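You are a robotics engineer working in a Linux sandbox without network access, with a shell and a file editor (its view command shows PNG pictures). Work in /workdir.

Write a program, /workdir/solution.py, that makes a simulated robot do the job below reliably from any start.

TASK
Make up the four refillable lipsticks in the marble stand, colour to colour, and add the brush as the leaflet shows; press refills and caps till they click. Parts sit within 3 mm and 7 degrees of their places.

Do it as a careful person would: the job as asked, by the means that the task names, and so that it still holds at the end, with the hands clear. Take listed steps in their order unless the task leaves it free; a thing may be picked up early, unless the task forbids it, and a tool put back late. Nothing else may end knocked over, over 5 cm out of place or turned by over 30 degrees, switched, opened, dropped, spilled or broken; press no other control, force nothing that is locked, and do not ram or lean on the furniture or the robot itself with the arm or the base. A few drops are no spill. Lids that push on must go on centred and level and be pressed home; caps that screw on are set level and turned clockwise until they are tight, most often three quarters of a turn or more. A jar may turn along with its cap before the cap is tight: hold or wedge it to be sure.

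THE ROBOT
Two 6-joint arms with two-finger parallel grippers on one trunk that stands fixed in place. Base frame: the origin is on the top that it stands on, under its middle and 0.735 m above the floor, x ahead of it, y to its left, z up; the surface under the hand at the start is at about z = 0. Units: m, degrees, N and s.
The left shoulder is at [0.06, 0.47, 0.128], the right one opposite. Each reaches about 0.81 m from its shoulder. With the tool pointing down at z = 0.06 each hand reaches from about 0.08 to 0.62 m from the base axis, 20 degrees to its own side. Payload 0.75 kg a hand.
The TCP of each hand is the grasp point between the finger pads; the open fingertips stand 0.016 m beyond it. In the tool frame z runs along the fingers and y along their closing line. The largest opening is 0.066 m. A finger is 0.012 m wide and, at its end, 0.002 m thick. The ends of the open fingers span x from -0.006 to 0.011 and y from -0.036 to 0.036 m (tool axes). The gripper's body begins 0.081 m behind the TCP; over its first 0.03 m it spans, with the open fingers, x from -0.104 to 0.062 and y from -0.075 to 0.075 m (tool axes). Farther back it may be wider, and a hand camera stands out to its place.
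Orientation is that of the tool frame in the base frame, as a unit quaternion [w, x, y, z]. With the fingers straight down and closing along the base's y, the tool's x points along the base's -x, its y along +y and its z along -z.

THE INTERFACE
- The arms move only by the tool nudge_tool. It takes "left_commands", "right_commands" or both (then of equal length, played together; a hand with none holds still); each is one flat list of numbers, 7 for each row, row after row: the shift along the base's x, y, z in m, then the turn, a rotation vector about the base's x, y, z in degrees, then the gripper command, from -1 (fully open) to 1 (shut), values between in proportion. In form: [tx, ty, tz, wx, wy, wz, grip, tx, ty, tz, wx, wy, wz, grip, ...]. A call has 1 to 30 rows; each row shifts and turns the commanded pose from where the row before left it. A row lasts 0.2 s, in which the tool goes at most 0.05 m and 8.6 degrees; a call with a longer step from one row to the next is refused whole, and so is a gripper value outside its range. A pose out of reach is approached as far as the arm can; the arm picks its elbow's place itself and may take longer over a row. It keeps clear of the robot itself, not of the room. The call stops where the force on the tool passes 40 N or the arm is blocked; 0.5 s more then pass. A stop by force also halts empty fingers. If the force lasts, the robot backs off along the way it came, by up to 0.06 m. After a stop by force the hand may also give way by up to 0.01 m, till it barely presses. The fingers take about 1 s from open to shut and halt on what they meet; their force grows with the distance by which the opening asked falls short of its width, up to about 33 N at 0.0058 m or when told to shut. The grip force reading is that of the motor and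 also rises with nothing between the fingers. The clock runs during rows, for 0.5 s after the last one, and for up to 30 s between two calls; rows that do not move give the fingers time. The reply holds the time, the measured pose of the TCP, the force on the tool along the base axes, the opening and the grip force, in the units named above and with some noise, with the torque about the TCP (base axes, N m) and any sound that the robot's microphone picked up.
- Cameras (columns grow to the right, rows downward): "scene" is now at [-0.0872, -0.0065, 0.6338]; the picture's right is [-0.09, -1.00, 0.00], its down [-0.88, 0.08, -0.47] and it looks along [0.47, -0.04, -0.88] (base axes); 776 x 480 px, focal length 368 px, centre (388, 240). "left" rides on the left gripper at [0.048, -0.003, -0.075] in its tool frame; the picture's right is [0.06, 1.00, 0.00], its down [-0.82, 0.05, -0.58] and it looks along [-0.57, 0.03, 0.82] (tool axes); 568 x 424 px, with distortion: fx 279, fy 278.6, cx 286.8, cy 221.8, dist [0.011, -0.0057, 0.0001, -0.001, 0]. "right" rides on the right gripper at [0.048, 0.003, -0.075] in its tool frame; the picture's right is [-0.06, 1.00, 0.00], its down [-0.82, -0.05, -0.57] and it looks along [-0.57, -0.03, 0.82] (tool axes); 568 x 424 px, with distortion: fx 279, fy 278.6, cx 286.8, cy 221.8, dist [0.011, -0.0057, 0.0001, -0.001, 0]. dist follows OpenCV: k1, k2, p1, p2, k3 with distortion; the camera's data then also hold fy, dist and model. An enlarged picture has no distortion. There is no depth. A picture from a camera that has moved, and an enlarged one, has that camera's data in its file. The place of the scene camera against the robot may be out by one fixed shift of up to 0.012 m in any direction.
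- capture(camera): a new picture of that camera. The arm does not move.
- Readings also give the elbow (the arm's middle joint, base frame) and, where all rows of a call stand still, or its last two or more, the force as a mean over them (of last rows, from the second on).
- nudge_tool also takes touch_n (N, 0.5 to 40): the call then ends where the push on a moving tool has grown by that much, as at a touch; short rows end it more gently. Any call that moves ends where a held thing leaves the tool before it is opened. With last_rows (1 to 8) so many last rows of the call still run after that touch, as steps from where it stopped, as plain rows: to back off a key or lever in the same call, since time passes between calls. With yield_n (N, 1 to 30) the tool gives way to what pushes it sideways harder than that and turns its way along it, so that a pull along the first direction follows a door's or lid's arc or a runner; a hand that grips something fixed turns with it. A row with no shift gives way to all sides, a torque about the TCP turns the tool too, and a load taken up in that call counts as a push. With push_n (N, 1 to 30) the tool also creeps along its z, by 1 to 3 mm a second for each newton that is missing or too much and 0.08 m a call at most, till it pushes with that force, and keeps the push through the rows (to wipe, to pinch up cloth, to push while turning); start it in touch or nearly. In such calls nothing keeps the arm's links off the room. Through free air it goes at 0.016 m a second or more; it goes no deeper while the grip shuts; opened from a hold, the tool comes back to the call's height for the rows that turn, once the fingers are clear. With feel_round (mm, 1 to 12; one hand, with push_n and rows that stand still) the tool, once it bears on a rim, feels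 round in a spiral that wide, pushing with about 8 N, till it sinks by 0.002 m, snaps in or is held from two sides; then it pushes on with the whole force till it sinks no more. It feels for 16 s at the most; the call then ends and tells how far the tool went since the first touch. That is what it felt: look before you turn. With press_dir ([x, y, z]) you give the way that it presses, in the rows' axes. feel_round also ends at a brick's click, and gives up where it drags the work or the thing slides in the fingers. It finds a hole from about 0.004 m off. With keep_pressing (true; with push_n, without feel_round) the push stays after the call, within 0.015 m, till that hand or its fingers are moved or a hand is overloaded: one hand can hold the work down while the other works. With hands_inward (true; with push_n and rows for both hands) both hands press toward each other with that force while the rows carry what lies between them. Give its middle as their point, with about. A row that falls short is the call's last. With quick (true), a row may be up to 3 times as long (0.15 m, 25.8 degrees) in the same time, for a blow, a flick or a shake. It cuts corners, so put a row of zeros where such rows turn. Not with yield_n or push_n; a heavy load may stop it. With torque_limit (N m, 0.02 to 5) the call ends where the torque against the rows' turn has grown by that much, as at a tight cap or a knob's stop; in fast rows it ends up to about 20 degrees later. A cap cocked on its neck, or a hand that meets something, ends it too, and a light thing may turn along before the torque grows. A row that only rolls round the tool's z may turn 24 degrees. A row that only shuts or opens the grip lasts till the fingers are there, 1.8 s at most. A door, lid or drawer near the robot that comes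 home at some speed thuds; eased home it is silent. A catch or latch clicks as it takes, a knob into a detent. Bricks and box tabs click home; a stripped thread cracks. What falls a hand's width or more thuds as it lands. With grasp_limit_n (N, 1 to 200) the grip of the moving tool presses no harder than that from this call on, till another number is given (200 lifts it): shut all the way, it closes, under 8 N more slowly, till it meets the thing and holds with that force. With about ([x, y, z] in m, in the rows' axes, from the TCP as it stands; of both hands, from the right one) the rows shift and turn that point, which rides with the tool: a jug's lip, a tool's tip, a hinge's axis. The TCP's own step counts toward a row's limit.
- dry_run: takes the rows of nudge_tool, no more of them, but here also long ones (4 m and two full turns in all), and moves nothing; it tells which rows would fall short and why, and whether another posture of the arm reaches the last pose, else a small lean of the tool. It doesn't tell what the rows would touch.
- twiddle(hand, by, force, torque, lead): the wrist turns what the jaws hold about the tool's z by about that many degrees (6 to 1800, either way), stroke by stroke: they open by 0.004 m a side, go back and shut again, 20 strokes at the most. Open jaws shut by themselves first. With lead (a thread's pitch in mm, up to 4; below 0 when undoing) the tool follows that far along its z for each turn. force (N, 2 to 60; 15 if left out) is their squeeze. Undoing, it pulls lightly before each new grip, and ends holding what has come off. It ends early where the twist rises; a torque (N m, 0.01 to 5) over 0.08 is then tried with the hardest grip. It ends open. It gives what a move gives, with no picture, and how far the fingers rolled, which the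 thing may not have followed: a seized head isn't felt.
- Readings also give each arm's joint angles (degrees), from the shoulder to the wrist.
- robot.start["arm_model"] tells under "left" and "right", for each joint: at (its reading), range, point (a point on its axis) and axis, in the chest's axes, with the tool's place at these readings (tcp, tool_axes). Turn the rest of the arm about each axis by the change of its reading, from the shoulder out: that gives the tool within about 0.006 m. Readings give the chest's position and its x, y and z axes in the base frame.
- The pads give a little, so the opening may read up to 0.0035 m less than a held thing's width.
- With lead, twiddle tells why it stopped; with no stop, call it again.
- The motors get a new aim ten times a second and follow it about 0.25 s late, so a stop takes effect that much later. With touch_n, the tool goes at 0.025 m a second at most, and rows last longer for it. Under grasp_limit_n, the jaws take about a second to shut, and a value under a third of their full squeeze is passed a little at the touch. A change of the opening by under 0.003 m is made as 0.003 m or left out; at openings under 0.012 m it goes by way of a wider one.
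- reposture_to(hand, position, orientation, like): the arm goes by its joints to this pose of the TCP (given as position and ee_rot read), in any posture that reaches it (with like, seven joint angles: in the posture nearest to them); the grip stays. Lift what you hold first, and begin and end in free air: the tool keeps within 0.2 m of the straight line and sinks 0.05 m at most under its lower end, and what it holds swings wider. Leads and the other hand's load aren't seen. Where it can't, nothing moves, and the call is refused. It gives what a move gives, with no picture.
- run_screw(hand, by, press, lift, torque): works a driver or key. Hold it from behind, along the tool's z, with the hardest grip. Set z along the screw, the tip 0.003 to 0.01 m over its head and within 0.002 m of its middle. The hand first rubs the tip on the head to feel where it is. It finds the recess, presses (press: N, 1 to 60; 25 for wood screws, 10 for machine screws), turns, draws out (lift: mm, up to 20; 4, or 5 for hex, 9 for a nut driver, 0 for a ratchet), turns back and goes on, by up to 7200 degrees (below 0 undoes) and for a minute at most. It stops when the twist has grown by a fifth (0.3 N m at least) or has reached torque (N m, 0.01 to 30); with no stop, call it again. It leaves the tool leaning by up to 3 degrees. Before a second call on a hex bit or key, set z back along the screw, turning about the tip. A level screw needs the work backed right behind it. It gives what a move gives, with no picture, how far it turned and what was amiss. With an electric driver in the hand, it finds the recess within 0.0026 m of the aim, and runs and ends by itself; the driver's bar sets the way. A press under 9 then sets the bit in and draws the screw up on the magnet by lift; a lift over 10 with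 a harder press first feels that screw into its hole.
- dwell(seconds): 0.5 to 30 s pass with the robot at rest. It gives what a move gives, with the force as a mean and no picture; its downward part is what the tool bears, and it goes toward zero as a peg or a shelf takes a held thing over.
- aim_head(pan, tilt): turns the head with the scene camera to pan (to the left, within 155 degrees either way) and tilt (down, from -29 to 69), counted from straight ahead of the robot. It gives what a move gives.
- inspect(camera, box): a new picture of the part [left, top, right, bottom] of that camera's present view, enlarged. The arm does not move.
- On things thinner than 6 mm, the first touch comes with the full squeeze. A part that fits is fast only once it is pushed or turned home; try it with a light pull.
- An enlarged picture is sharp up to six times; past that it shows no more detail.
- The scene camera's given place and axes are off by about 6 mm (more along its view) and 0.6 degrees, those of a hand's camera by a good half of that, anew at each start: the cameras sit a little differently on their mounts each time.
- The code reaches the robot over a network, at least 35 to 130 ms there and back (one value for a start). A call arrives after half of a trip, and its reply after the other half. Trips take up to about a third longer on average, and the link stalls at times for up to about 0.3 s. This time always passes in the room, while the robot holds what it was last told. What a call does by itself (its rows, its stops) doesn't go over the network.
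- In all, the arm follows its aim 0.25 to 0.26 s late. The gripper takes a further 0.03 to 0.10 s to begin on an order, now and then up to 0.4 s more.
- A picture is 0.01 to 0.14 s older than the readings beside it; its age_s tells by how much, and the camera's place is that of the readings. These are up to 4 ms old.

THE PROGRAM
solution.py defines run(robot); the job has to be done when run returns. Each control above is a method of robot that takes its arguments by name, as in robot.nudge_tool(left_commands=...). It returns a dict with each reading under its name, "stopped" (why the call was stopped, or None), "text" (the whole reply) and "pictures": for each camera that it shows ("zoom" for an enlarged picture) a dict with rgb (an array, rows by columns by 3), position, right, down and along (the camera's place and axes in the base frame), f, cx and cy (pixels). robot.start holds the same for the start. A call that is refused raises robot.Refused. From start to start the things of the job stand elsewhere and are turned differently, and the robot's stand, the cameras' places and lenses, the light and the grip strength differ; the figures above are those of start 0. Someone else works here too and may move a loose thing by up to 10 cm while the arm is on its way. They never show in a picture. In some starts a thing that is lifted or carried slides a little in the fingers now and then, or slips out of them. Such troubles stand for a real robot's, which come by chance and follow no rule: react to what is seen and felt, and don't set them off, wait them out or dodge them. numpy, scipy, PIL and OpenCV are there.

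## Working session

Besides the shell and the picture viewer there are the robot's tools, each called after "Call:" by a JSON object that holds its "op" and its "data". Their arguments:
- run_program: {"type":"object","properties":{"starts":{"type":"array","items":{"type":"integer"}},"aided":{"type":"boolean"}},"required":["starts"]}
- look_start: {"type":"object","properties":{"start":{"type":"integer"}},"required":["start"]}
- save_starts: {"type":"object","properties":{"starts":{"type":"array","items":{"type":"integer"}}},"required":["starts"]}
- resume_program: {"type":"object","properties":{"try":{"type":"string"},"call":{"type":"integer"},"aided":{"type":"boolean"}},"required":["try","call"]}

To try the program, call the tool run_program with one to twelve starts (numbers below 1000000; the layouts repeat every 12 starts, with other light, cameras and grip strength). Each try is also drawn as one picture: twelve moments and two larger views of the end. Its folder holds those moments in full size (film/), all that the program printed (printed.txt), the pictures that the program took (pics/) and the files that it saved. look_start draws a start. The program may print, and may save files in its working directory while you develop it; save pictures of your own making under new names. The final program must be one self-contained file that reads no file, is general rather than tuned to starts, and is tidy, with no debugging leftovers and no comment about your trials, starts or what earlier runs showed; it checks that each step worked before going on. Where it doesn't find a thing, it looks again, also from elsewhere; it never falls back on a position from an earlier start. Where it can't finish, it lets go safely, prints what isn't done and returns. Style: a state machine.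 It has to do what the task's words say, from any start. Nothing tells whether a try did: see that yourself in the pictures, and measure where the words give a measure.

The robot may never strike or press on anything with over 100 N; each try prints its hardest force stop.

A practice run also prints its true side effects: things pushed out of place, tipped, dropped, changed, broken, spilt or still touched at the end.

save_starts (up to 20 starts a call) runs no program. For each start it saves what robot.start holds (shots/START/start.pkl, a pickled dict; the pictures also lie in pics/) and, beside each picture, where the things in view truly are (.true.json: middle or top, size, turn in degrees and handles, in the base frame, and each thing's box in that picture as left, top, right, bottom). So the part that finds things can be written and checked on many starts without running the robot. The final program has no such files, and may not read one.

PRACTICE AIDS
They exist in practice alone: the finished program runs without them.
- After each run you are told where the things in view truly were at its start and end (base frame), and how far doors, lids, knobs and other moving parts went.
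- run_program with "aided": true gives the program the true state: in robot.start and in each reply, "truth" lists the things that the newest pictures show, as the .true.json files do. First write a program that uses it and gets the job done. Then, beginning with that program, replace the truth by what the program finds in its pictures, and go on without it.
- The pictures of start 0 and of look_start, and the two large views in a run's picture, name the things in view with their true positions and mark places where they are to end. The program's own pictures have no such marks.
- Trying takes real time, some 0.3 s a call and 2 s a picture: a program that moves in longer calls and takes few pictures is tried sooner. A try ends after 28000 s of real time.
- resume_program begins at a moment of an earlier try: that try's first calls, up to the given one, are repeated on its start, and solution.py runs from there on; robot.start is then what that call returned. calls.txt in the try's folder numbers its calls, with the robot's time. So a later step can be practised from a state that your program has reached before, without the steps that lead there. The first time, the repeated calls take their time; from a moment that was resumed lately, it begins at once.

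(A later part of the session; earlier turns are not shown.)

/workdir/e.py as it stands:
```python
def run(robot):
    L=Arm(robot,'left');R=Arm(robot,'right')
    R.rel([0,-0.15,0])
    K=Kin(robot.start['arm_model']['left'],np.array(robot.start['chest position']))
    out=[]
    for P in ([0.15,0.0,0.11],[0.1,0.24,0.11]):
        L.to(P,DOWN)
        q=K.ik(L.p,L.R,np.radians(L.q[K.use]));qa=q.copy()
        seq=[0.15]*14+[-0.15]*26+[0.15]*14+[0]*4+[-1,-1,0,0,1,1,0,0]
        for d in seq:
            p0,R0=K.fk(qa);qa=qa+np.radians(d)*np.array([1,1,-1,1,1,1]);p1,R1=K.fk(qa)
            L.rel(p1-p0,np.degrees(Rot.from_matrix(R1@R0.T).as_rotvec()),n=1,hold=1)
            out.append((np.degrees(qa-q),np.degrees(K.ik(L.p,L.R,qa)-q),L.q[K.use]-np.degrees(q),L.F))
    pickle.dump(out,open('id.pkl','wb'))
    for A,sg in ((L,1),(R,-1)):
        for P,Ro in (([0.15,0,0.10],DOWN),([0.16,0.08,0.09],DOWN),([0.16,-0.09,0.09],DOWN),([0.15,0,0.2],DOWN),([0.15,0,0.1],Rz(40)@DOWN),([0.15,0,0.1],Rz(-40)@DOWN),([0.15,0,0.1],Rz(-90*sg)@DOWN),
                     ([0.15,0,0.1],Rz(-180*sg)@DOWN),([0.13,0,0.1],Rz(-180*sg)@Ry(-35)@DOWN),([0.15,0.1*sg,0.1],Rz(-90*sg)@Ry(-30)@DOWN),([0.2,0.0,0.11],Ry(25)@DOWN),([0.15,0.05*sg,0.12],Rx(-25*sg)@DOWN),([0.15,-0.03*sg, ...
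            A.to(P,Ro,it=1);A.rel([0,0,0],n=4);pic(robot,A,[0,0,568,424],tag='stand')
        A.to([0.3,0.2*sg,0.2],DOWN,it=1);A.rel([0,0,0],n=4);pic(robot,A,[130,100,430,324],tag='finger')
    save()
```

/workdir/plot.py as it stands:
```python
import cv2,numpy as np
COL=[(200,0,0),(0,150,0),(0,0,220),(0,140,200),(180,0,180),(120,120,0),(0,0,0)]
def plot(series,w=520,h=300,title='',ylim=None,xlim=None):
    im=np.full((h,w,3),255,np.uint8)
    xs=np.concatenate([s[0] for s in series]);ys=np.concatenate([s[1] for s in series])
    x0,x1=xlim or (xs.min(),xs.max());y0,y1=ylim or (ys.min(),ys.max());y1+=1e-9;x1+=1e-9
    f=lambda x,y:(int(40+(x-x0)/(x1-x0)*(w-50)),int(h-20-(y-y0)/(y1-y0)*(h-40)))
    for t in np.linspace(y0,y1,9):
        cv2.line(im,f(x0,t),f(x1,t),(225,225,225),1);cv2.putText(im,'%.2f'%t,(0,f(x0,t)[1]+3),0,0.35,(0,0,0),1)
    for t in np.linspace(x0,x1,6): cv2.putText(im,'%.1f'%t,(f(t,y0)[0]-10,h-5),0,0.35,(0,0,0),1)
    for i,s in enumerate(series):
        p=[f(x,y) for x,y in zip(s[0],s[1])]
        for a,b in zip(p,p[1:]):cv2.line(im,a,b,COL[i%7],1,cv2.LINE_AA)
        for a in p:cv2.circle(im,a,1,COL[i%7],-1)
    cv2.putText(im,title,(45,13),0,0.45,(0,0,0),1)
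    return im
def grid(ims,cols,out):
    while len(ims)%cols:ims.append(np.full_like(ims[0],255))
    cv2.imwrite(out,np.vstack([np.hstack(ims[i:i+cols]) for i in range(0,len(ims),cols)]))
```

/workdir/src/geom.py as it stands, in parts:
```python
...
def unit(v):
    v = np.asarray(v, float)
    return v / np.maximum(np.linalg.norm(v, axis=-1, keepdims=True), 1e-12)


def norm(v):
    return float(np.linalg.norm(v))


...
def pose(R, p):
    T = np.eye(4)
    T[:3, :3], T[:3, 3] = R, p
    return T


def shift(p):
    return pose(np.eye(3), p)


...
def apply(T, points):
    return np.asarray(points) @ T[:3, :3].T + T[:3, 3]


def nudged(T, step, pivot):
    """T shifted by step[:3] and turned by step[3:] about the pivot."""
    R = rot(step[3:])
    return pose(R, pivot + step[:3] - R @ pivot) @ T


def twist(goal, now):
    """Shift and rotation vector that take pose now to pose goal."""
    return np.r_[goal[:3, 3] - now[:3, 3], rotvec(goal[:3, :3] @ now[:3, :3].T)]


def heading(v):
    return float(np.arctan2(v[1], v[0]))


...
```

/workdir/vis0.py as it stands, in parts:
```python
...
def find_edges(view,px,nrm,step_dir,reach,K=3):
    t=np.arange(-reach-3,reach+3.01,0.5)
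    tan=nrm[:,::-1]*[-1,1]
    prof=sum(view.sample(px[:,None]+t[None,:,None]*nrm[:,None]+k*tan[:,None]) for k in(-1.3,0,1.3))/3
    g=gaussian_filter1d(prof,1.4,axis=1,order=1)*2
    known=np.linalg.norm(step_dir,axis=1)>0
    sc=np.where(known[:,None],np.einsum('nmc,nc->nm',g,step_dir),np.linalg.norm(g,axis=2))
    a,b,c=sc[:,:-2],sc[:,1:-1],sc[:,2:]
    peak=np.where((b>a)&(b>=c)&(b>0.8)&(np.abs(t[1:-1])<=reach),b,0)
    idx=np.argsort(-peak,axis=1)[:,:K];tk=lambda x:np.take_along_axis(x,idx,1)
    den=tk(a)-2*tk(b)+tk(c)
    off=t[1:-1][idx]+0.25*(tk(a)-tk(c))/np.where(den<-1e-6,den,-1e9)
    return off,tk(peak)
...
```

View /workdir/v/a.png

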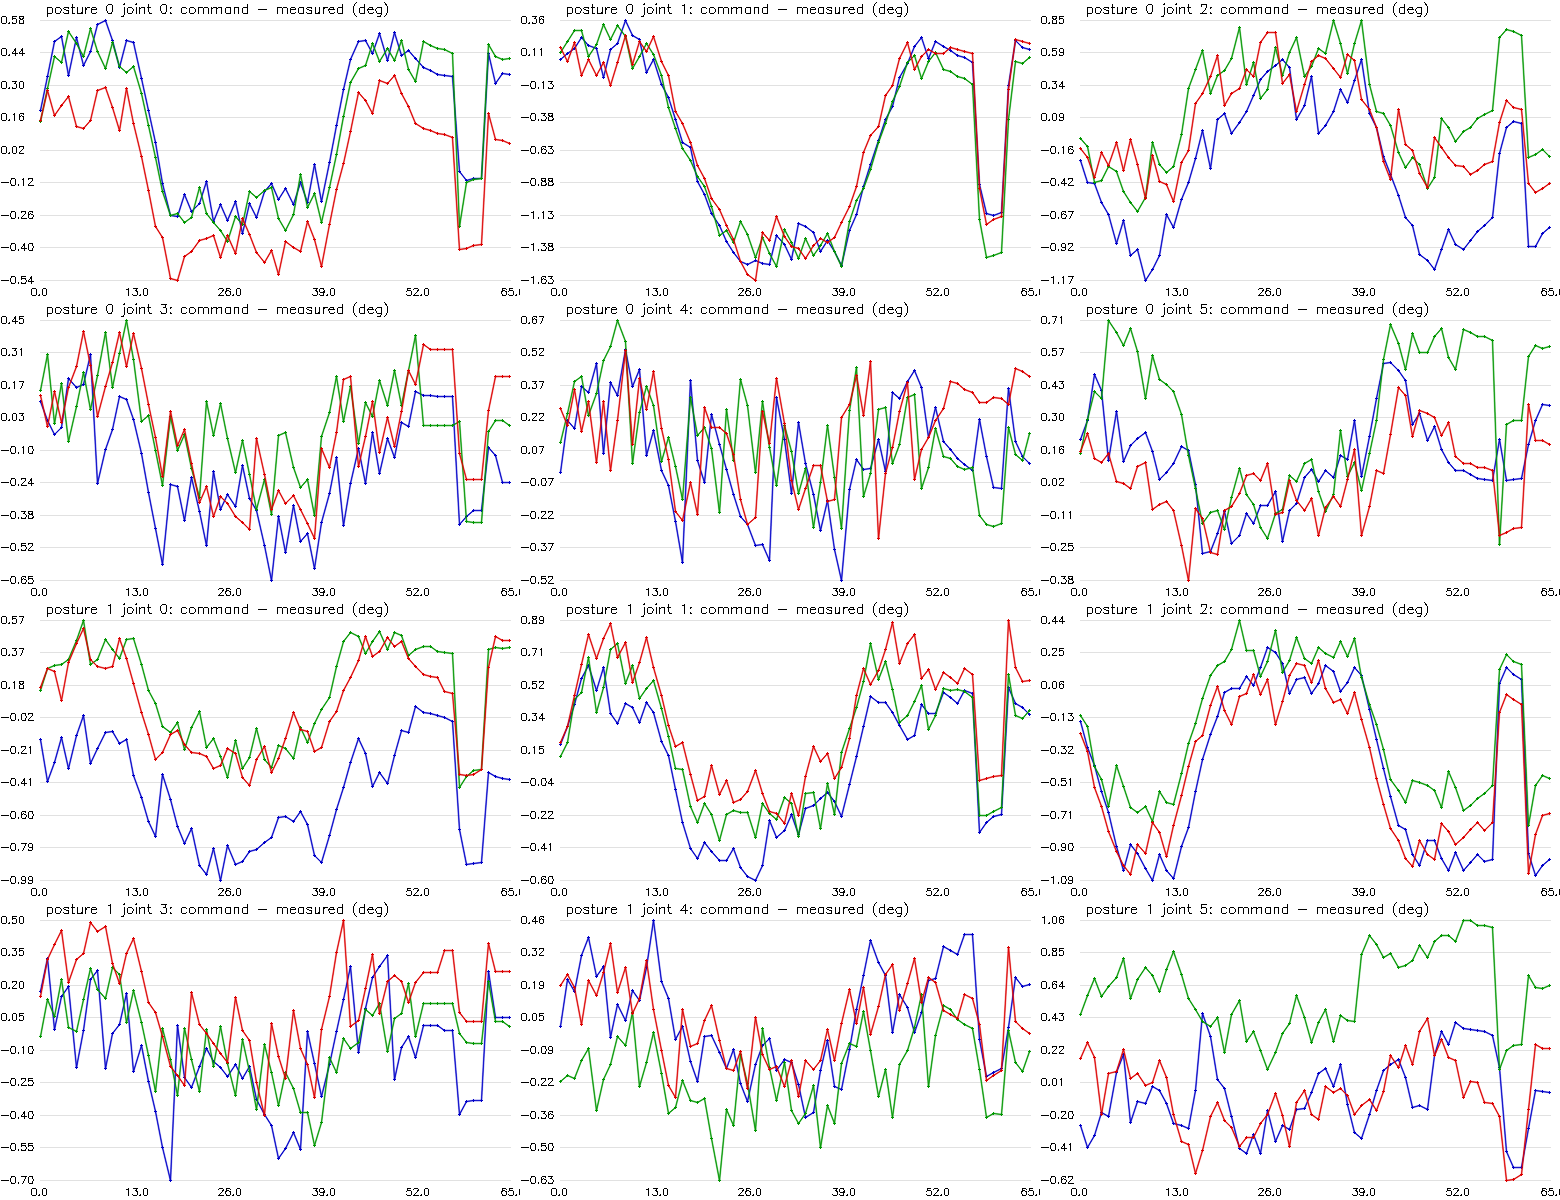

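```bash
cd /workdir; cat > src/shapes.py <<'E'
# ---------------------------------------------------------------- what the things look like

COLOURS = ("ruby", "coral", "petal", "plum")
GOLD, BLACK, HAIR, NOTHING, OWN = range(4, 9)         # materials; 0 to 3 are the colours
TINTS = unit([(160, 35, 45), (200, 95, 55), (195, 105, 155), (75, 30, 75), (170, 145, 70), (1, 1, 1),
              (160, 115, 70), (1, 1, 1)])


class Edges:
    """Points on edges with their tangents, and what changes across each: the tint, and the brightness,
    either in a known sense (light) or in any sense (contrast)."""

    def __init__(self, points, tangents, tint=(0, 0, 0), light=0, contrast=0):
        count = len(points)
        self.table = np.c_[points, np.broadcast_to(tangents, (count, 3)), np.broadcast_to(tint, (count, 3)),
                           np.broadcast_to(light, count), np.broadcast_to(contrast, count)]

    @staticmethod
    def join(pieces):
        return np.vstack([piece.table for piece in pieces])


class Turned:
    """A round part. Its outline is given as (radius, height, material of the next stretch), in mm from its foot;
    edges above the height 'exact' are not the same all round and are left out."""

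    def __init__(self, outline, colour=None, exact=np.inf):
        table = np.array(outline, float)
        self.r, self.z, self.exact = table[:, 0] * MM, table[:, 1] * MM, exact * MM
        self.material = np.array([colour if m == OWN else m for m in table[:-1, 2]] + [NOTHING], int)
        self.shown = sorted(set(self.material) - {HAIR, NOTHING})
        self.radius, self.length = self.r.max(), self.z.max()
        self.middle = self.length / 2 * Z
        self.box = np.array(list(itertools.product(*[(-self.radius, self.radius)] * 2, (0, self.length))))

    def cast(self, eye, rays):
        """Depth and material at which each ray from the eye meets the part (all in the part's frame)."""
        d = rays.reshape(-1, 1, 3)
        r0, z0, dr, dz = self.r[:-1], self.z[:-1], np.diff(self.r), np.diff(self.z)
        dz = np.where(np.abs(dz) < 2e-6, 2e-6, dz)
        slope = dr / dz
        at_eye, rate = r0 + slope * (eye[2] - z0), slope * d[..., 2]
        a = d[..., 0] ** 2 + d[..., 1] ** 2 - rate ** 2
        b = d[..., 0] * eye[0] + d[..., 1] * eye[1] - rate * at_eye
        root = b * b - a * (eye[0] ** 2 + eye[1] ** 2 - at_eye ** 2)
        depth = np.full(a.shape, np.inf)
        for sign in (-1, 1):
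            t = (-b + sign * np.sqrt(np.maximum(root, 0))) / np.where(a == 0, 1e-12, a)
            along = (eye[2] + t * d[..., 2] - z0) / dz
            depth = np.where((root >= 0) & (t > 0) & (along >= 0) & (along <= 1), np.minimum(t, depth), depth)
        first, depth = depth.argmin(1), depth.min(1)
        material = np.where(np.isfinite(depth), self.material[first], NOTHING)
        return depth.reshape(rays.shape[:-1]), material.reshape(rays.shape[:-1])

    def lines(self, eye):
        """Points and tangents on the part's circles and on its flanks as seen from the eye."""
        facing, reach = heading(eye), np.hypot(eye[0], eye[1])
        turn = facing + np.arange(48) * np.pi / 24
        out, side = np.c_[np.cos(turn), np.sin(turn), 0 * turn], np.c_[-np.sin(turn), np.cos(turn), 0 * turn]
        points = [(r * out + z * Z)[::1 if r > 6 * MM else 2] for r, z in zip(self.r, self.z) if r > MM]
        tangents = [side[::48 // len(circle)] for circle in points]
        for r0, r1, z0, z1 in zip(self.r, self.r[1:], self.z, self.z[1:]):
            if z1 - z0 > 2.5 * MM:
                slope = (r1 - r0) / (z1 - z0)
                spread = np.arccos(np.clip((r0 + slope * (eye[2] - z0)) / max(reach, 1e-6), -1, 1))
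                share = np.linspace(0, 1, int((z1 - z0) / (1.8 * MM)) + 3)[1:-1, None]
                for a in (facing - spread, facing + spread):
                    out = np.array([np.cos(a), np.sin(a), 0])
                    run = (r1 - r0) * out + (z1 - z0) * Z
                    points.append(r0 * out + z0 * Z + share * run)
                    tangents.append(np.tile(unit(run), (len(share), 1)))
        return np.vstack(points), np.vstack(tangents)

    def sides(self, eye, points, tangents):
        """The materials seen on both sides of each line point, and whether it is a visible edge."""
        rays = points - eye
        across = unit(np.cross(rays, tangents)) * 0.04 * MM
        (near_a, a), (near_b, b) = self.cast(eye, rays - across), self.cast(eye, rays + across)
        unhidden = np.maximum(near_a, near_b) > 1 - 0.4 * MM / np.linalg.norm(rays, axis=1)
        return a, b, (a != b) & unhidden & (points[:, 2] <= self.exact)

    def edges(self, eye):
        points, tangents = self.lines(eye)
        a, b, seen = self.sides(eye, points, tangents)
        outline, dark = (a == NOTHING) | (b == NOTHING), (a == BLACK) * 1.0 - (b == BLACK)
        tint = unit(TINTS[b] - TINTS[a]) * np.where(outline, 0.5, 1)[:, None]
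        return Edges(points, tangents, tint, dark, 0.6 * outline * (dark == 0)).table[seen]


class Stand:
    """The top of the marble stand: x runs from the ruby socket to the brush's hole, z is up."""

    height, half_size = 26 * MM, np.array([125, 35]) * MM
    sockets = np.array([(-96, 6, 0), (-46, 6, 0), (4, 6, 0), (54, 6, 0), (100, 6, 0)]) * MM
    labels = sockets[:4] + np.array([0, -30.5, 0.1]) * MM
    label_half, label_round = np.array([18.65, 6.75]) * MM, 4.5 * MM
    bores, chamfer = np.array([12.6] * 4 + [5.6]) * MM, 1.4 * MM
    shown, middle = [0, 1, 2, 3], labels.mean(0)
    box = np.array(list(itertools.product((-120, 78), (-36, -13), (0,)))) * MM

    def cast(self, eye, rays):
        depth = -eye[2] / np.minimum(rays[..., 2], -1e-6)
        spot = eye[:2] + depth[..., None] * rays[..., :2]
        material = np.full(depth.shape, NOTHING)
        for colour, label in enumerate(self.labels):
            beyond = np.maximum(np.abs(spot - label[:2]) - self.label_half + self.label_round, 0)
            material[np.linalg.norm(beyond, axis=-1) < self.label_round] = colour
        return depth, material

    def edges(self, eye):
        pieces = []
        (a, b), r = self.label_half - self.label_round, self.label_round
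        along = np.linspace(-a, a, 12)[:, None] * X - (b + r) * Y
        turn = np.array([-65, -40, -15, 0, 0, 15, 40, 65]) * DEG
        corner = np.c_[a + r * np.cos(turn), np.repeat([-b, b], 4) + r * np.sin(turn), 0 * turn]
        for label, tint in zip(self.labels, TINTS):
            for k in (1, -1):
                pieces.append(Edges(label + k * along, -k * X, -unit(TINTS[NOTHING] - tint), -0.3))
                pieces.append(Edges(label + k * corner, k * np.c_[np.sin(turn), -np.cos(turn), 0 * turn],
                                    -unit(TINTS[NOTHING] - tint), -0.3))
        turn = np.arange(24) * np.pi / 12
        out, side = np.c_[np.cos(turn), np.sin(turn), 0 * turn], np.c_[-np.sin(turn), np.cos(turn), 0 * turn]
        for socket, bore in zip(self.sockets, self.bores):
            pieces.append(Edges(socket + (bore + self.chamfer) * out, side, light=1))
            pieces.append(Edges(socket + bore * out - self.chamfer * Z, side, light=1))
        wood = unit(TINTS[GOLD] - TINTS[NOTHING])
        for k in (1, -1):
            for normal, run, (reach, half) in ((Y, -X, self.half_size[::-1]), (X, Y, self.half_size)):
                if k * normal @ eye < reach:
                    spots = np.arange(4 * MM - half, half - 3 * MM, 4 * MM)[:, None] * run + k * reach * normal
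                    pieces.append(Edges(spots, k * run, wood, -0.5))
        return Edges.join(pieces)


class Fingers:
    """The outlines of the two fingertips in the tool's frame, at a given opening."""

    middle = np.array([3.5, 0, 16]) * MM

    def __init__(self, gap):
        self.gap = gap

    def edges(self, eye=None):
        front, back = np.array([8.5, -0.1, 16]) * MM, np.array([-1.5, -0.1, 16]) * MM
        outer, inner = np.array([0.192, 0.46, -1]), np.array([-0.36, 0.101, -1])
        share = np.linspace(0.05, 1, 16)[:, None]
        points = np.vstack([front + 1.63 * MM * Y + 26 * MM * share * outer,
                            front + share[1:-1] * (back - front), back + 36 * MM * share * inner])
        tangents = np.repeat([-unit(outer), -X, unit(inner)], (16, 14, 16), axis=0)
        return Edges.join(Edges((points + self.gap / 2 * Y) * [1, k, 1], k * tangents * [1, k, 1], light=1)
                          for k in (1, -1))


OUTLINES = {
    "case": [(0, 0, OWN), (11.2, 0, OWN), (12, 0.8, OWN), (12, 26, GOLD), (12, 29.5, GOLD), (11.5, 30, GOLD),
             (10.5, 30, GOLD), (9.1, 28.5, OWN), (9.1, 8, OWN), (0, 8, OWN)],
    "refill": [(0, 0, OWN), (7.5, 0, OWN), (8.5, 1, OWN), (8.5, 14, GOLD), (8.5, 41, GOLD), (7.5, 42, GOLD),
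               (6.4, 42, OWN), (6.4, 49, OWN), (3, 55, OWN), (0, 56, OWN)],
    "cap": [(0, 44, OWN), (9.1, 44, OWN), (9.1, 1.5, GOLD), (10.5, 0, GOLD), (12, 0, GOLD), (12, 3.2, OWN),
            (12, 46, OWN), (11, 47, OWN), (7.6, 47, GOLD), (6.25, 47, OWN), (0, 47, OWN)],
    "brush": [(0, 0, BLACK), (3.8, 0, BLACK), (5, 1.2, BLACK), (5, 87.7, GOLD), (4.8, 87.7, GOLD), (3.85, 110, GOLD),
              (2.3, 110, HAIR), (2.75, 116, HAIR), (0.7, 126, HAIR), (0, 126, HAIR)],
}
STAND = Stand()


def shape_of(kind, colour):
    return Turned(OUTLINES[kind], colour, exact={"refill": 42, "brush": 110}.get(kind, np.inf))


E
cat > src/vision.py <<'E'
# ---------------------------------------------------------------- pictures

def ramp(x, middle, width):
    return np.clip((x - middle) / width + 0.5, 0, 1)


def band(x, low, high, width):
    return ramp(x, low, width) * ramp(-x, -high, width)


class View:
    """One picture with its lens. Poses handed to it are in the camera's frame."""

    def __init__(self, picture):
        self.rgb = picture["rgb"]
        self.size = np.array(self.rgb.shape[1::-1])
        self.image = cv2.GaussianBlur(self.rgb.astype(np.float32), (0, 0), 0.7)
        self.f, self.centre = picture["f"], np.array([picture["cx"], picture["cy"]]) - 0.5
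        axes = np.array([picture[k] for k in ("right", "down", "along")]).T
        self.given = pose(Rotation.from_matrix(axes).as_matrix(), picture["position"])
        hue, vivid, value = cv2.split(cv2.cvtColor(self.image / 255, cv2.COLOR_RGB2HSV))
        hue = (hue + 180) % 360 - 180
        lit = ramp(value, 0.07, 0.06)
        self.maps = [band(hue, -19, 7, 8) * ramp(vivid, 0.3, 0.15) * lit,
                     band(hue, 7, 29, 6) * ramp(vivid, 0.38, 0.12) * lit,
                     band(hue, -45, -17, 8) * ramp(vivid, 0.2, 0.12) * ramp(value, 0.25, 0.15),
                     band(hue, -100, -38, 8) * ramp(vivid, 0.2, 0.15) * lit * ramp(-value, -0.65, 0.2),
                     band(hue, 34, 62, 6) * ramp(vivid, 0.42, 0.12) * lit,
                     ramp(-value, -0.24, 0.1)]

    def project(self, points):
        points = np.asarray(points)
        return points[..., :2] / np.maximum(points[..., 2:], 5 * MM) * self.f + self.centre

    def rays(self, pixels):
        flat = (np.asarray(pixels, float) - self.centre) / self.f
        return np.concatenate([flat, np.ones_like(flat[..., :1])], -1)

    def holds(self, pixels, margin=4):
        return ((pixels > margin) & (pixels < self.size - 1 - margin)).all(-1)

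    def normals(self, points, tangents):
        pixels = self.project(points)
        run = unit(self.project(points + 1e-5 * tangents) - pixels)
        return pixels, run[:, ::-1] * [-1, 1]

    def edge_strength(self, pixels, normals, table, steps):
        """How much each edge point's profile along its normal looks like the expected edge, step by step."""
        line = pixels[:, None] + steps[:, None] * normals[:, None]
        aside = normals[:, None, ::-1] * [-1.3, 1.3]
        profile = sum(cv2.remap(self.image, np.float32(line + k * aside), None, cv2.INTER_LINEAR,
                                borderMode=cv2.BORDER_REPLICATE) for k in (-1, 0, 1)) / 3
        tint = 300 * profile / (np.linalg.norm(profile, axis=2, keepdims=True) + 30)
        change, tint = (2 * gaussian_filter1d(p, 1.4, axis=1, order=1) for p in (profile, tint))
        return (np.einsum("nmc,nc->nm", tint, table[:, 6:9]) + table[:, 9:10] * change.sum(2) / np.sqrt(3)
                + table[:, 10:11] * np.linalg.norm(change, axis=2))

    def find_edges(self, pixels, normals, table, reach):
        """Offsets along the normals, and strengths, of the three likeliest edges near each point."""
        steps = np.arange(-reach - 3, reach + 3.01, 0.5)
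        strength = self.edge_strength(pixels, normals, table, steps)
        before, here, after = strength[:, :-2], strength[:, 1:-1], strength[:, 2:]
        peaks = here * ((here > before) & (here >= after) & (here > 1) & (np.abs(steps[1:-1]) <= reach))
        best = np.argsort(-peaks, axis=1)[:, :3]
        before, here, after, peaks = (np.take_along_axis(a, best, 1) for a in (before, here, after, peaks))
        return steps[1:-1][best] + 0.25 * (before - after) / np.minimum(before - 2 * here + after, -1e-3), peaks

    def paint(self, shape, T, pixels):
        back = inv(T)
        return shape.cast(back[:3, 3], self.rays(pixels) @ back[:3, :3].T)[1]

    def match(self, shape, T, radius):
        """Slide the shape's colours over the picture by up to radius (m). Returns their best overlap and that pose."""
        middle = apply(T, shape.middle)
        if middle[2] < 20 * MM:
            return 0.0, T
        per_mm = self.f * MM / middle[2]
        step = max(1, round(0.9 * per_mm))
        rim, reach = int(np.ceil(2.5 * per_mm / step)), int(np.ceil(radius / MM * per_mm / step))
        corners, cells = self.project(apply(T, shape.box)) / step, self.size // step
        low = np.maximum(corners.min(0).astype(int) - rim, -reach)
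        high = np.minimum(corners.max(0).astype(int) + rim + 2, cells + reach)
        if (high - low).min() < 3:
            return 0.0, T
        grid = np.stack(np.meshgrid(*map(np.arange, low, high)), -1)
        painted = self.paint(shape, T, (grid + 0.5) * step - 0.5)
        around = cv2.dilate(np.float32(painted != NOTHING), np.ones((2 * rim + 1, 2 * rim + 1)))
        start, stop = np.clip(low - reach, 0, cells), np.clip(high + reach, 0, cells)
        if (stop - start).min() < 1:
            return 0.0, T
        pad = list(zip(start - low + reach, high + reach - stop))[::-1]
        overlap, total, weights = 0, 1e-3, [np.float32(painted == m) for m in shape.shown]
        for material, wanted in zip(shape.shown, weights):
            cut = self.maps[material][start[1] * step:stop[1] * step, start[0] * step:stop[0] * step]
            seen = np.pad(cv2.resize(cut, tuple(stop - start), interpolation=cv2.INTER_AREA), pad)
            share = 1 / np.sqrt(wanted.sum() + 0.05 * around.sum() + 1)
            overlap += 2 * share * cv2.matchTemplate(seen, wanted, cv2.TM_CCORR)
            total += share * (cv2.matchTemplate(seen, around, cv2.TM_CCORR) + wanted.sum())
        _, score, _, best = cv2.minMaxLoc(overlap / total)
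        return score, shift(np.r_[(np.array(best) - reach) * step * middle[2] / self.f, 0]) @ T

    def search(self, shape, guesses, radius):
        """The best match over several guesses at the pose."""
        _, T = max((self.match(shape, T, radius) for T in guesses), key=lambda found: found[0])
        return self.match(shape, T, min(radius, 5 * MM))

    def fit(self, shape, T, reaches, trust, prior=None, usable=None):
        """Draw the shape's edges onto those of the picture, looking less far (reaches, pixels) in each round.

        trust (6 x 6) holds the pose to the prior, as a shift of the shape's middle and a turn about it;
        usable(points) tells which edge points are not hidden. Returns the pose and the share of edges that fit."""
        prior, share = T if prior is None else prior, 0.0
        for reach in reaches:
            table = shape.edges(inv(T)[:3, 3])
            points, pivot = apply(T, table[:, :3]), apply(T, shape.middle)
            pixels, normals = self.normals(points, table[:, 3:6] @ T[:3, :3].T)
            use = self.holds(pixels) & (points[:, 2] > 20 * MM) & (True if usable is None else usable(points))
            if use.sum() < 20:
                return T, 0.0
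            table, points, pixels, normals = table[use], points[use], pixels[use], normals[use]
            offsets, strength = self.find_edges(pixels, normals, table, reach)
            pull = np.c_[normals, -(normals * (pixels - self.centre)).sum(1) / self.f] * self.f / points[:, 2:]
            J = np.c_[pull, np.cross(points - pivot, pull)]
            merit = strength / (strength + 5) * np.sqrt(strength / (strength.max(1, keepdims=True) + 1e-6))
            drift = np.r_[pivot - apply(prior, shape.middle), twist(T, prior)[3:]]
            step = np.zeros(6)
            for spread in np.geomspace(0.6 * reach, max(0.55, 0.15 * reach), 7):
                likely = merit * np.exp(-0.5 * ((offsets - (J @ step)[:, None]) / spread) ** 2)
                likely /= likely.sum(1, keepdims=True) + 0.15
                weight = 0.25 / spread ** 2
                step = np.linalg.solve(weight * (J.T * likely.sum(1)) @ J + trust,
                                       weight * J.T @ (likely * offsets).sum(1) - trust @ drift)
            T, share = nudged(T, step, pivot), float(np.mean(likely.sum(1) > 0.4))
            self.trace = pixels + normals * (J @ step)[:, None], likely.sum(1)  #DEV
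        return T, share


def trust(position, turn, frame=np.eye(3)):
    """Weights for a pose known to within these shifts (mm) and turns (degrees) along the frame's axes."""
    weights = np.zeros((6, 6))
    weights[:3, :3] = frame / (np.ones(3) * position * MM) ** 2 @ frame.T
    weights[3:, 3:] = frame / (np.ones(3) * turn * DEG) ** 2 @ frame.T
    return weights


def find_fingers(view, tool, gap):
    """The tool's pose in its camera's frame, from the fingertips in the picture."""
    fingers = Fingers(gap)
    table = fingers.edges()
    bright = cv2.GaussianBlur(np.log(view.image.mean(2) + 15), (0, 0), 2)
    shifts = np.array(list(itertools.product(np.arange(-12, 12.1, 0.8), np.arange(-12, 12.1, 0.8),
                                             np.arange(-14, 14.1, 2)))) * MM
    points = apply(tool, table[::2, :3])
    normals = view.normals(points, table[::2, 3:6] @ tool[:3, :3].T)[1]
    pixels = np.float32(view.project(points + shifts[:, None]))
    outside, inside = (cv2.remap(bright, pixels + np.float32(k * normals), None, cv2.INTER_LINEAR,
                                 borderMode=cv2.BORDER_REPLICATE) for k in (4, -4))
    start = shift(shifts[np.clip(outside - inside, -0.6, 0.6).sum(1).argmax()]) @ tool
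    return view.fit(fingers, start, (7, 4, 2.5), trust(10, 0.3), prior=tool)


def find_stand(view, T, radius, usable=None, turn=5):
    """The stand near pose T, which is good to about radius (m) and turn (degrees)."""
    middle = apply(T, STAND.middle)
    spins = np.arange(-2, 3) * turn * 0.7 * DEG if radius > 6 * MM else [0]
    depths = np.arange(-2, 3) * radius * 0.25 if radius > 6 * MM else [0]
    score, start = view.search(STAND, [nudged(T, np.r_[depth * unit(middle), spin * T[:3, 2]], middle)
                                       for spin in spins for depth in depths], radius)
    scale = view.f * MM / max(apply(start, STAND.middle)[2], 50 * MM)
    found, share = view.fit(STAND, start, (2.5 * scale + 2, 1.5 * scale + 2, 4, 2.5, 2), trust(30, turn), usable=usable)
    return found, share * (score > 0.3)


E
cat > dev.py <<'E'
import pickle,json,glob,os,sys,time
for _f in ('geom','shapes','vision','arm','job'):
    if os.path.exists(f'/workdir/src/{_f}.py'): exec(compile(open(f'/workdir/src/{_f}.py').read(),f'src/{_f}.py','exec'))
np.set_printoptions(precision=2,suppress=True,linewidth=200)
U=np.array([MM,MM,MM,DEG,DEG,DEG])
def qR(q): return Rotation.from_quat([q[1],q[2],q[3],q[0]]).as_matrix()
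def drawv(view,s=1.5,trace=None,text=''):
    im=cv2.resize(view.rgb[...,::-1],None,fx=s,fy=s,interpolation=cv2.INTER_CUBIC)
    px,w=trace or getattr(view,'trace',([],[]))
    for p,k in zip(px,w):
        cv2.circle(im,tuple(int(v) for v in np.round(np.clip((p+0.5)*s-0.5,-9999,9999)*16)),16,(0,255,0) if k>0.4 else (255,0,255),-1,cv2.LINE_AA,4)
    cv2.putText(im,text,(3,im.shape[0]-6),0,0.5,(0,255,255),1,cv2.LINE_AA)
    return im
from plot import *
E
cat > an5.py <<'E'
from dev import *
out=[];ims=[]
for s in (0,5,8):
    st=pickle.load(open(f'shots/{s}/start.pkl','rb'));th=[t for t in json.load(open(f'shots/{s}/pics/000_scene.true.json'))['things'] if t['name']=='marble stand'][0]
    Ts=pose(rot(Z*th['yaw']*DEG),[*th['centre'][:2],0.026])
    log=[e for e in pickle.load(open(f'runs/007_start{s}/log.pkl','rb')) if e[0]=='pic']
    for n in('left','right'):
        es=[e for e in log if e[1]==n];tool=lambda r:pose(qR(r[n+'_ee_rot']),r[n+'_position'])
        G=[inv(tool(e[4]))@View(e[3]).given for e in es]
        print('given mount spread',np.std([twist(g,G[0]) for g in G],0)/U, G[0][:3,3]/MM)
        v=View(es[-1][3]);t0=time.time();M,sh=find_fingers(v,inv(G[0]),es[-1][4][n+'_finger_gap']);print(s,n,'mount',twist(inv(M),G[0])/U,sh,time.time()-t0)
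        for e in es[:-1]:
            v=View(e[3]);t0=time.time()
            T,sh=find_stand(v,M@inv(tool(e[4]))@Ts,30*MM)
            true=Ts@inv(T)@M
            print('  ',np.array(e[4][n+'_joint angles'])[[0,1,3,4,5,6]],twist(true,tool(e[4]))/U,'%.2f %.2fs'%(sh,time.time()-t0))
            out.append((s,n,e[4],true,sh,e[3],T,M));ims.append(drawv(v,0.6,text='%d %.2f'%(len(ims),sh)))
pickle.dump(out,open('hid.pkl','wb'))
grid(ims[:28],6,'v/a.png')
E
python3 an5.py | head -34
```

```text
given mount spread [0.33 0.4  0.15 0.04 0.05 0.06] [ 48.39  -3.5  -74.34]
0 left mount [ 1.7   2.05 -7.26  0.02  0.1  -0.11] 1.0 0.12914276123046875
   [79.6 27.3 76.6  0.2 76.7 79.4] [-7.83 -1.95  4.81 -2.84  3.64  1.36] 0.65 0.70s
   [75.5 14.2 98.6  0.2 67.6 75.5] [-9.6  -2.7   4.02 -2.83  2.54  2.08] 0.73 0.82s
   [79.4 49.7 37.9  0.2 92.3 79.3] [-5.44 -1.03  5.72 -3.3   4.18  0.03] 0.75 0.69s
   [79.4 25.7 60.   0.  94.3 79.4] [-9.02 -0.84  5.37 -3.04  3.98 -0.2 ] 0.75 1.00s
   [ 79.5  25.   77.7  -1.4  76.9 119.8] [-7.74 -1.55  4.24 -3.08  3.64  0.96] 0.71 1.03s
   [79.5 26.9 77.   0.8 77.6 38.8] [-8.04 -2.35  4.2  -2.72  3.51  1.47] 0.69 0.85s
   [ 78.6  27.3  75.9   1.2  77.7 -11.6] [-6.18 -2.33  4.97 -2.59  4.62  1.24] 0.81 0.58s
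   [  78.5   27.5   75.3    1.7   78.8 -101.6] [-4.74 -2.46  4.77 -2.49  5.06  1.3 ] 0.76 1.00s
   [  68.6   33.4   72.1   32.1   88.4 -115.8] [-0.26 -6.26 11.25 -3.75  4.04  2.26] 0.84 0.71s
   [ 71.8  -4.7 126.2  15.5  32.  -29.8] [-0.51  0.35  7.43 -2.66  2.11  2.98] 0.84 0.50s
   [65.5 36.  62.5 20.9 93.5 63.7] [-1.33 -4.11  8.56 -4.25  4.81  1.72] 0.76 0.52s
   [ 74.2   3.3 111.2  10.2  41.9  68.5] [-3.24 -1.15  7.66 -3.02  2.13  2.57] 0.72 0.59s
   [ 80.9  55.5  21.9  -3.5 121.2  79.2] [-6.07 -0.66  2.44 -2.9   4.48 -0.62] 0.70 0.57s
   [ 72.1 -11.8 116.    0.2  76.7 -18.4] [-12.75  -1.96   4.11  -3.01   3.69   1.27] 0.85 0.29s
given mount spread [0.53 0.74 0.27 0.05 0.04 0.05] [ 47.68   3.59 -73.35]
0 right mount [-0.45  0.97  0.8   0.33 -0.02  0.24] 1.0 0.07881474494934082
   [79.4 25.6 79.4 -0.9 75.9 79.6] [ 2.53 -1.57  0.19 -0.86 -0.67  3.7 ] 0.79 0.44s
   [79.7 47.7 41.9 -0.3 90.5 79.7] [ 1.89 -1.42  0.5  -0.65 -1.07  3.61] 0.88 0.43s
   [ 76.2  11.7 102.    0.   66.3  76. ] [ 2.73 -1.29  0.72 -1.25 -0.71  3.67] 0.86 0.38s
   [78.6 24.5 60.9  0.2 94.3 78.4] [ 2.76 -0.85  0.83 -1.   -0.51  3.52] 0.80 0.54s
   [78.7 26.1 76.7  0.7 76.8 39.4] [ 1.46 -1.3  -0.08 -1.08 -1.55  3.53] 0.76 0.60s
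   [ 79.5  26.4  77.6  -0.4  76.6 118.8] [ 1.95 -1.16 -0.06 -1.04 -1.18  3.63] 0.74 0.70s
   [ 79.3  27.6  75.7   0.9  78.8 -10.7] [ 3.62 -1.73  0.4  -0.83 -0.17  3.53] 0.91 0.55s
   [  78.7   27.6   75.6    1.3   78.3 -101.6] [ 4.09 -1.67  0.14 -0.6   0.04  3.71] 0.76 0.47s
   [  68.4   33.4   72.1   32.5   88.6 -115.9] [ 4.29 -2.1  -0.41  1.36  0.57  3.26] 0.89 0.56s
   [ 71.8  -4.9 126.2  14.4  31.8 -29.2] [ 2.82 -2.17 -0.71 -1.06 -1.31  3.5 ] 0.90 0.60s
   [65.3 36.  62.7 21.3 93.1 63.7] [ 4.03 -1.45 -0.53  0.57  0.87  3.58] 0.86 0.51s
   [ 74.4   3.4 111.1   9.8  42.   68.7] [ 1.64 -1.06 -0.54 -1.02 -2.06  3.62] 0.90 0.58s
   [ 80.9  56.3  21.2  -3.7 122.   79.9] [ 2.06 -0.95  1.23 -0.81  0.19  3.23] 0.81 0.43s
   [ 71.5 -11.5 115.    1.2  77.7 -19.1] [ 4.32 -2.61  2.26 -1.14 -0.14  3.73] 0.86 0.33s
given mount spread [0.34 0.49 0.13 0.06 0.05 0.04] [ 47.84  -3.75 -74.53]
5 left mount [ 0.7   0.3  -2.52  0.19  0.01 -0.07] 1.0 0.09945297241210938Exception ignored on flushing sys.stdout:
BrokenPipeError: [Errno 32] Broken pipe
```

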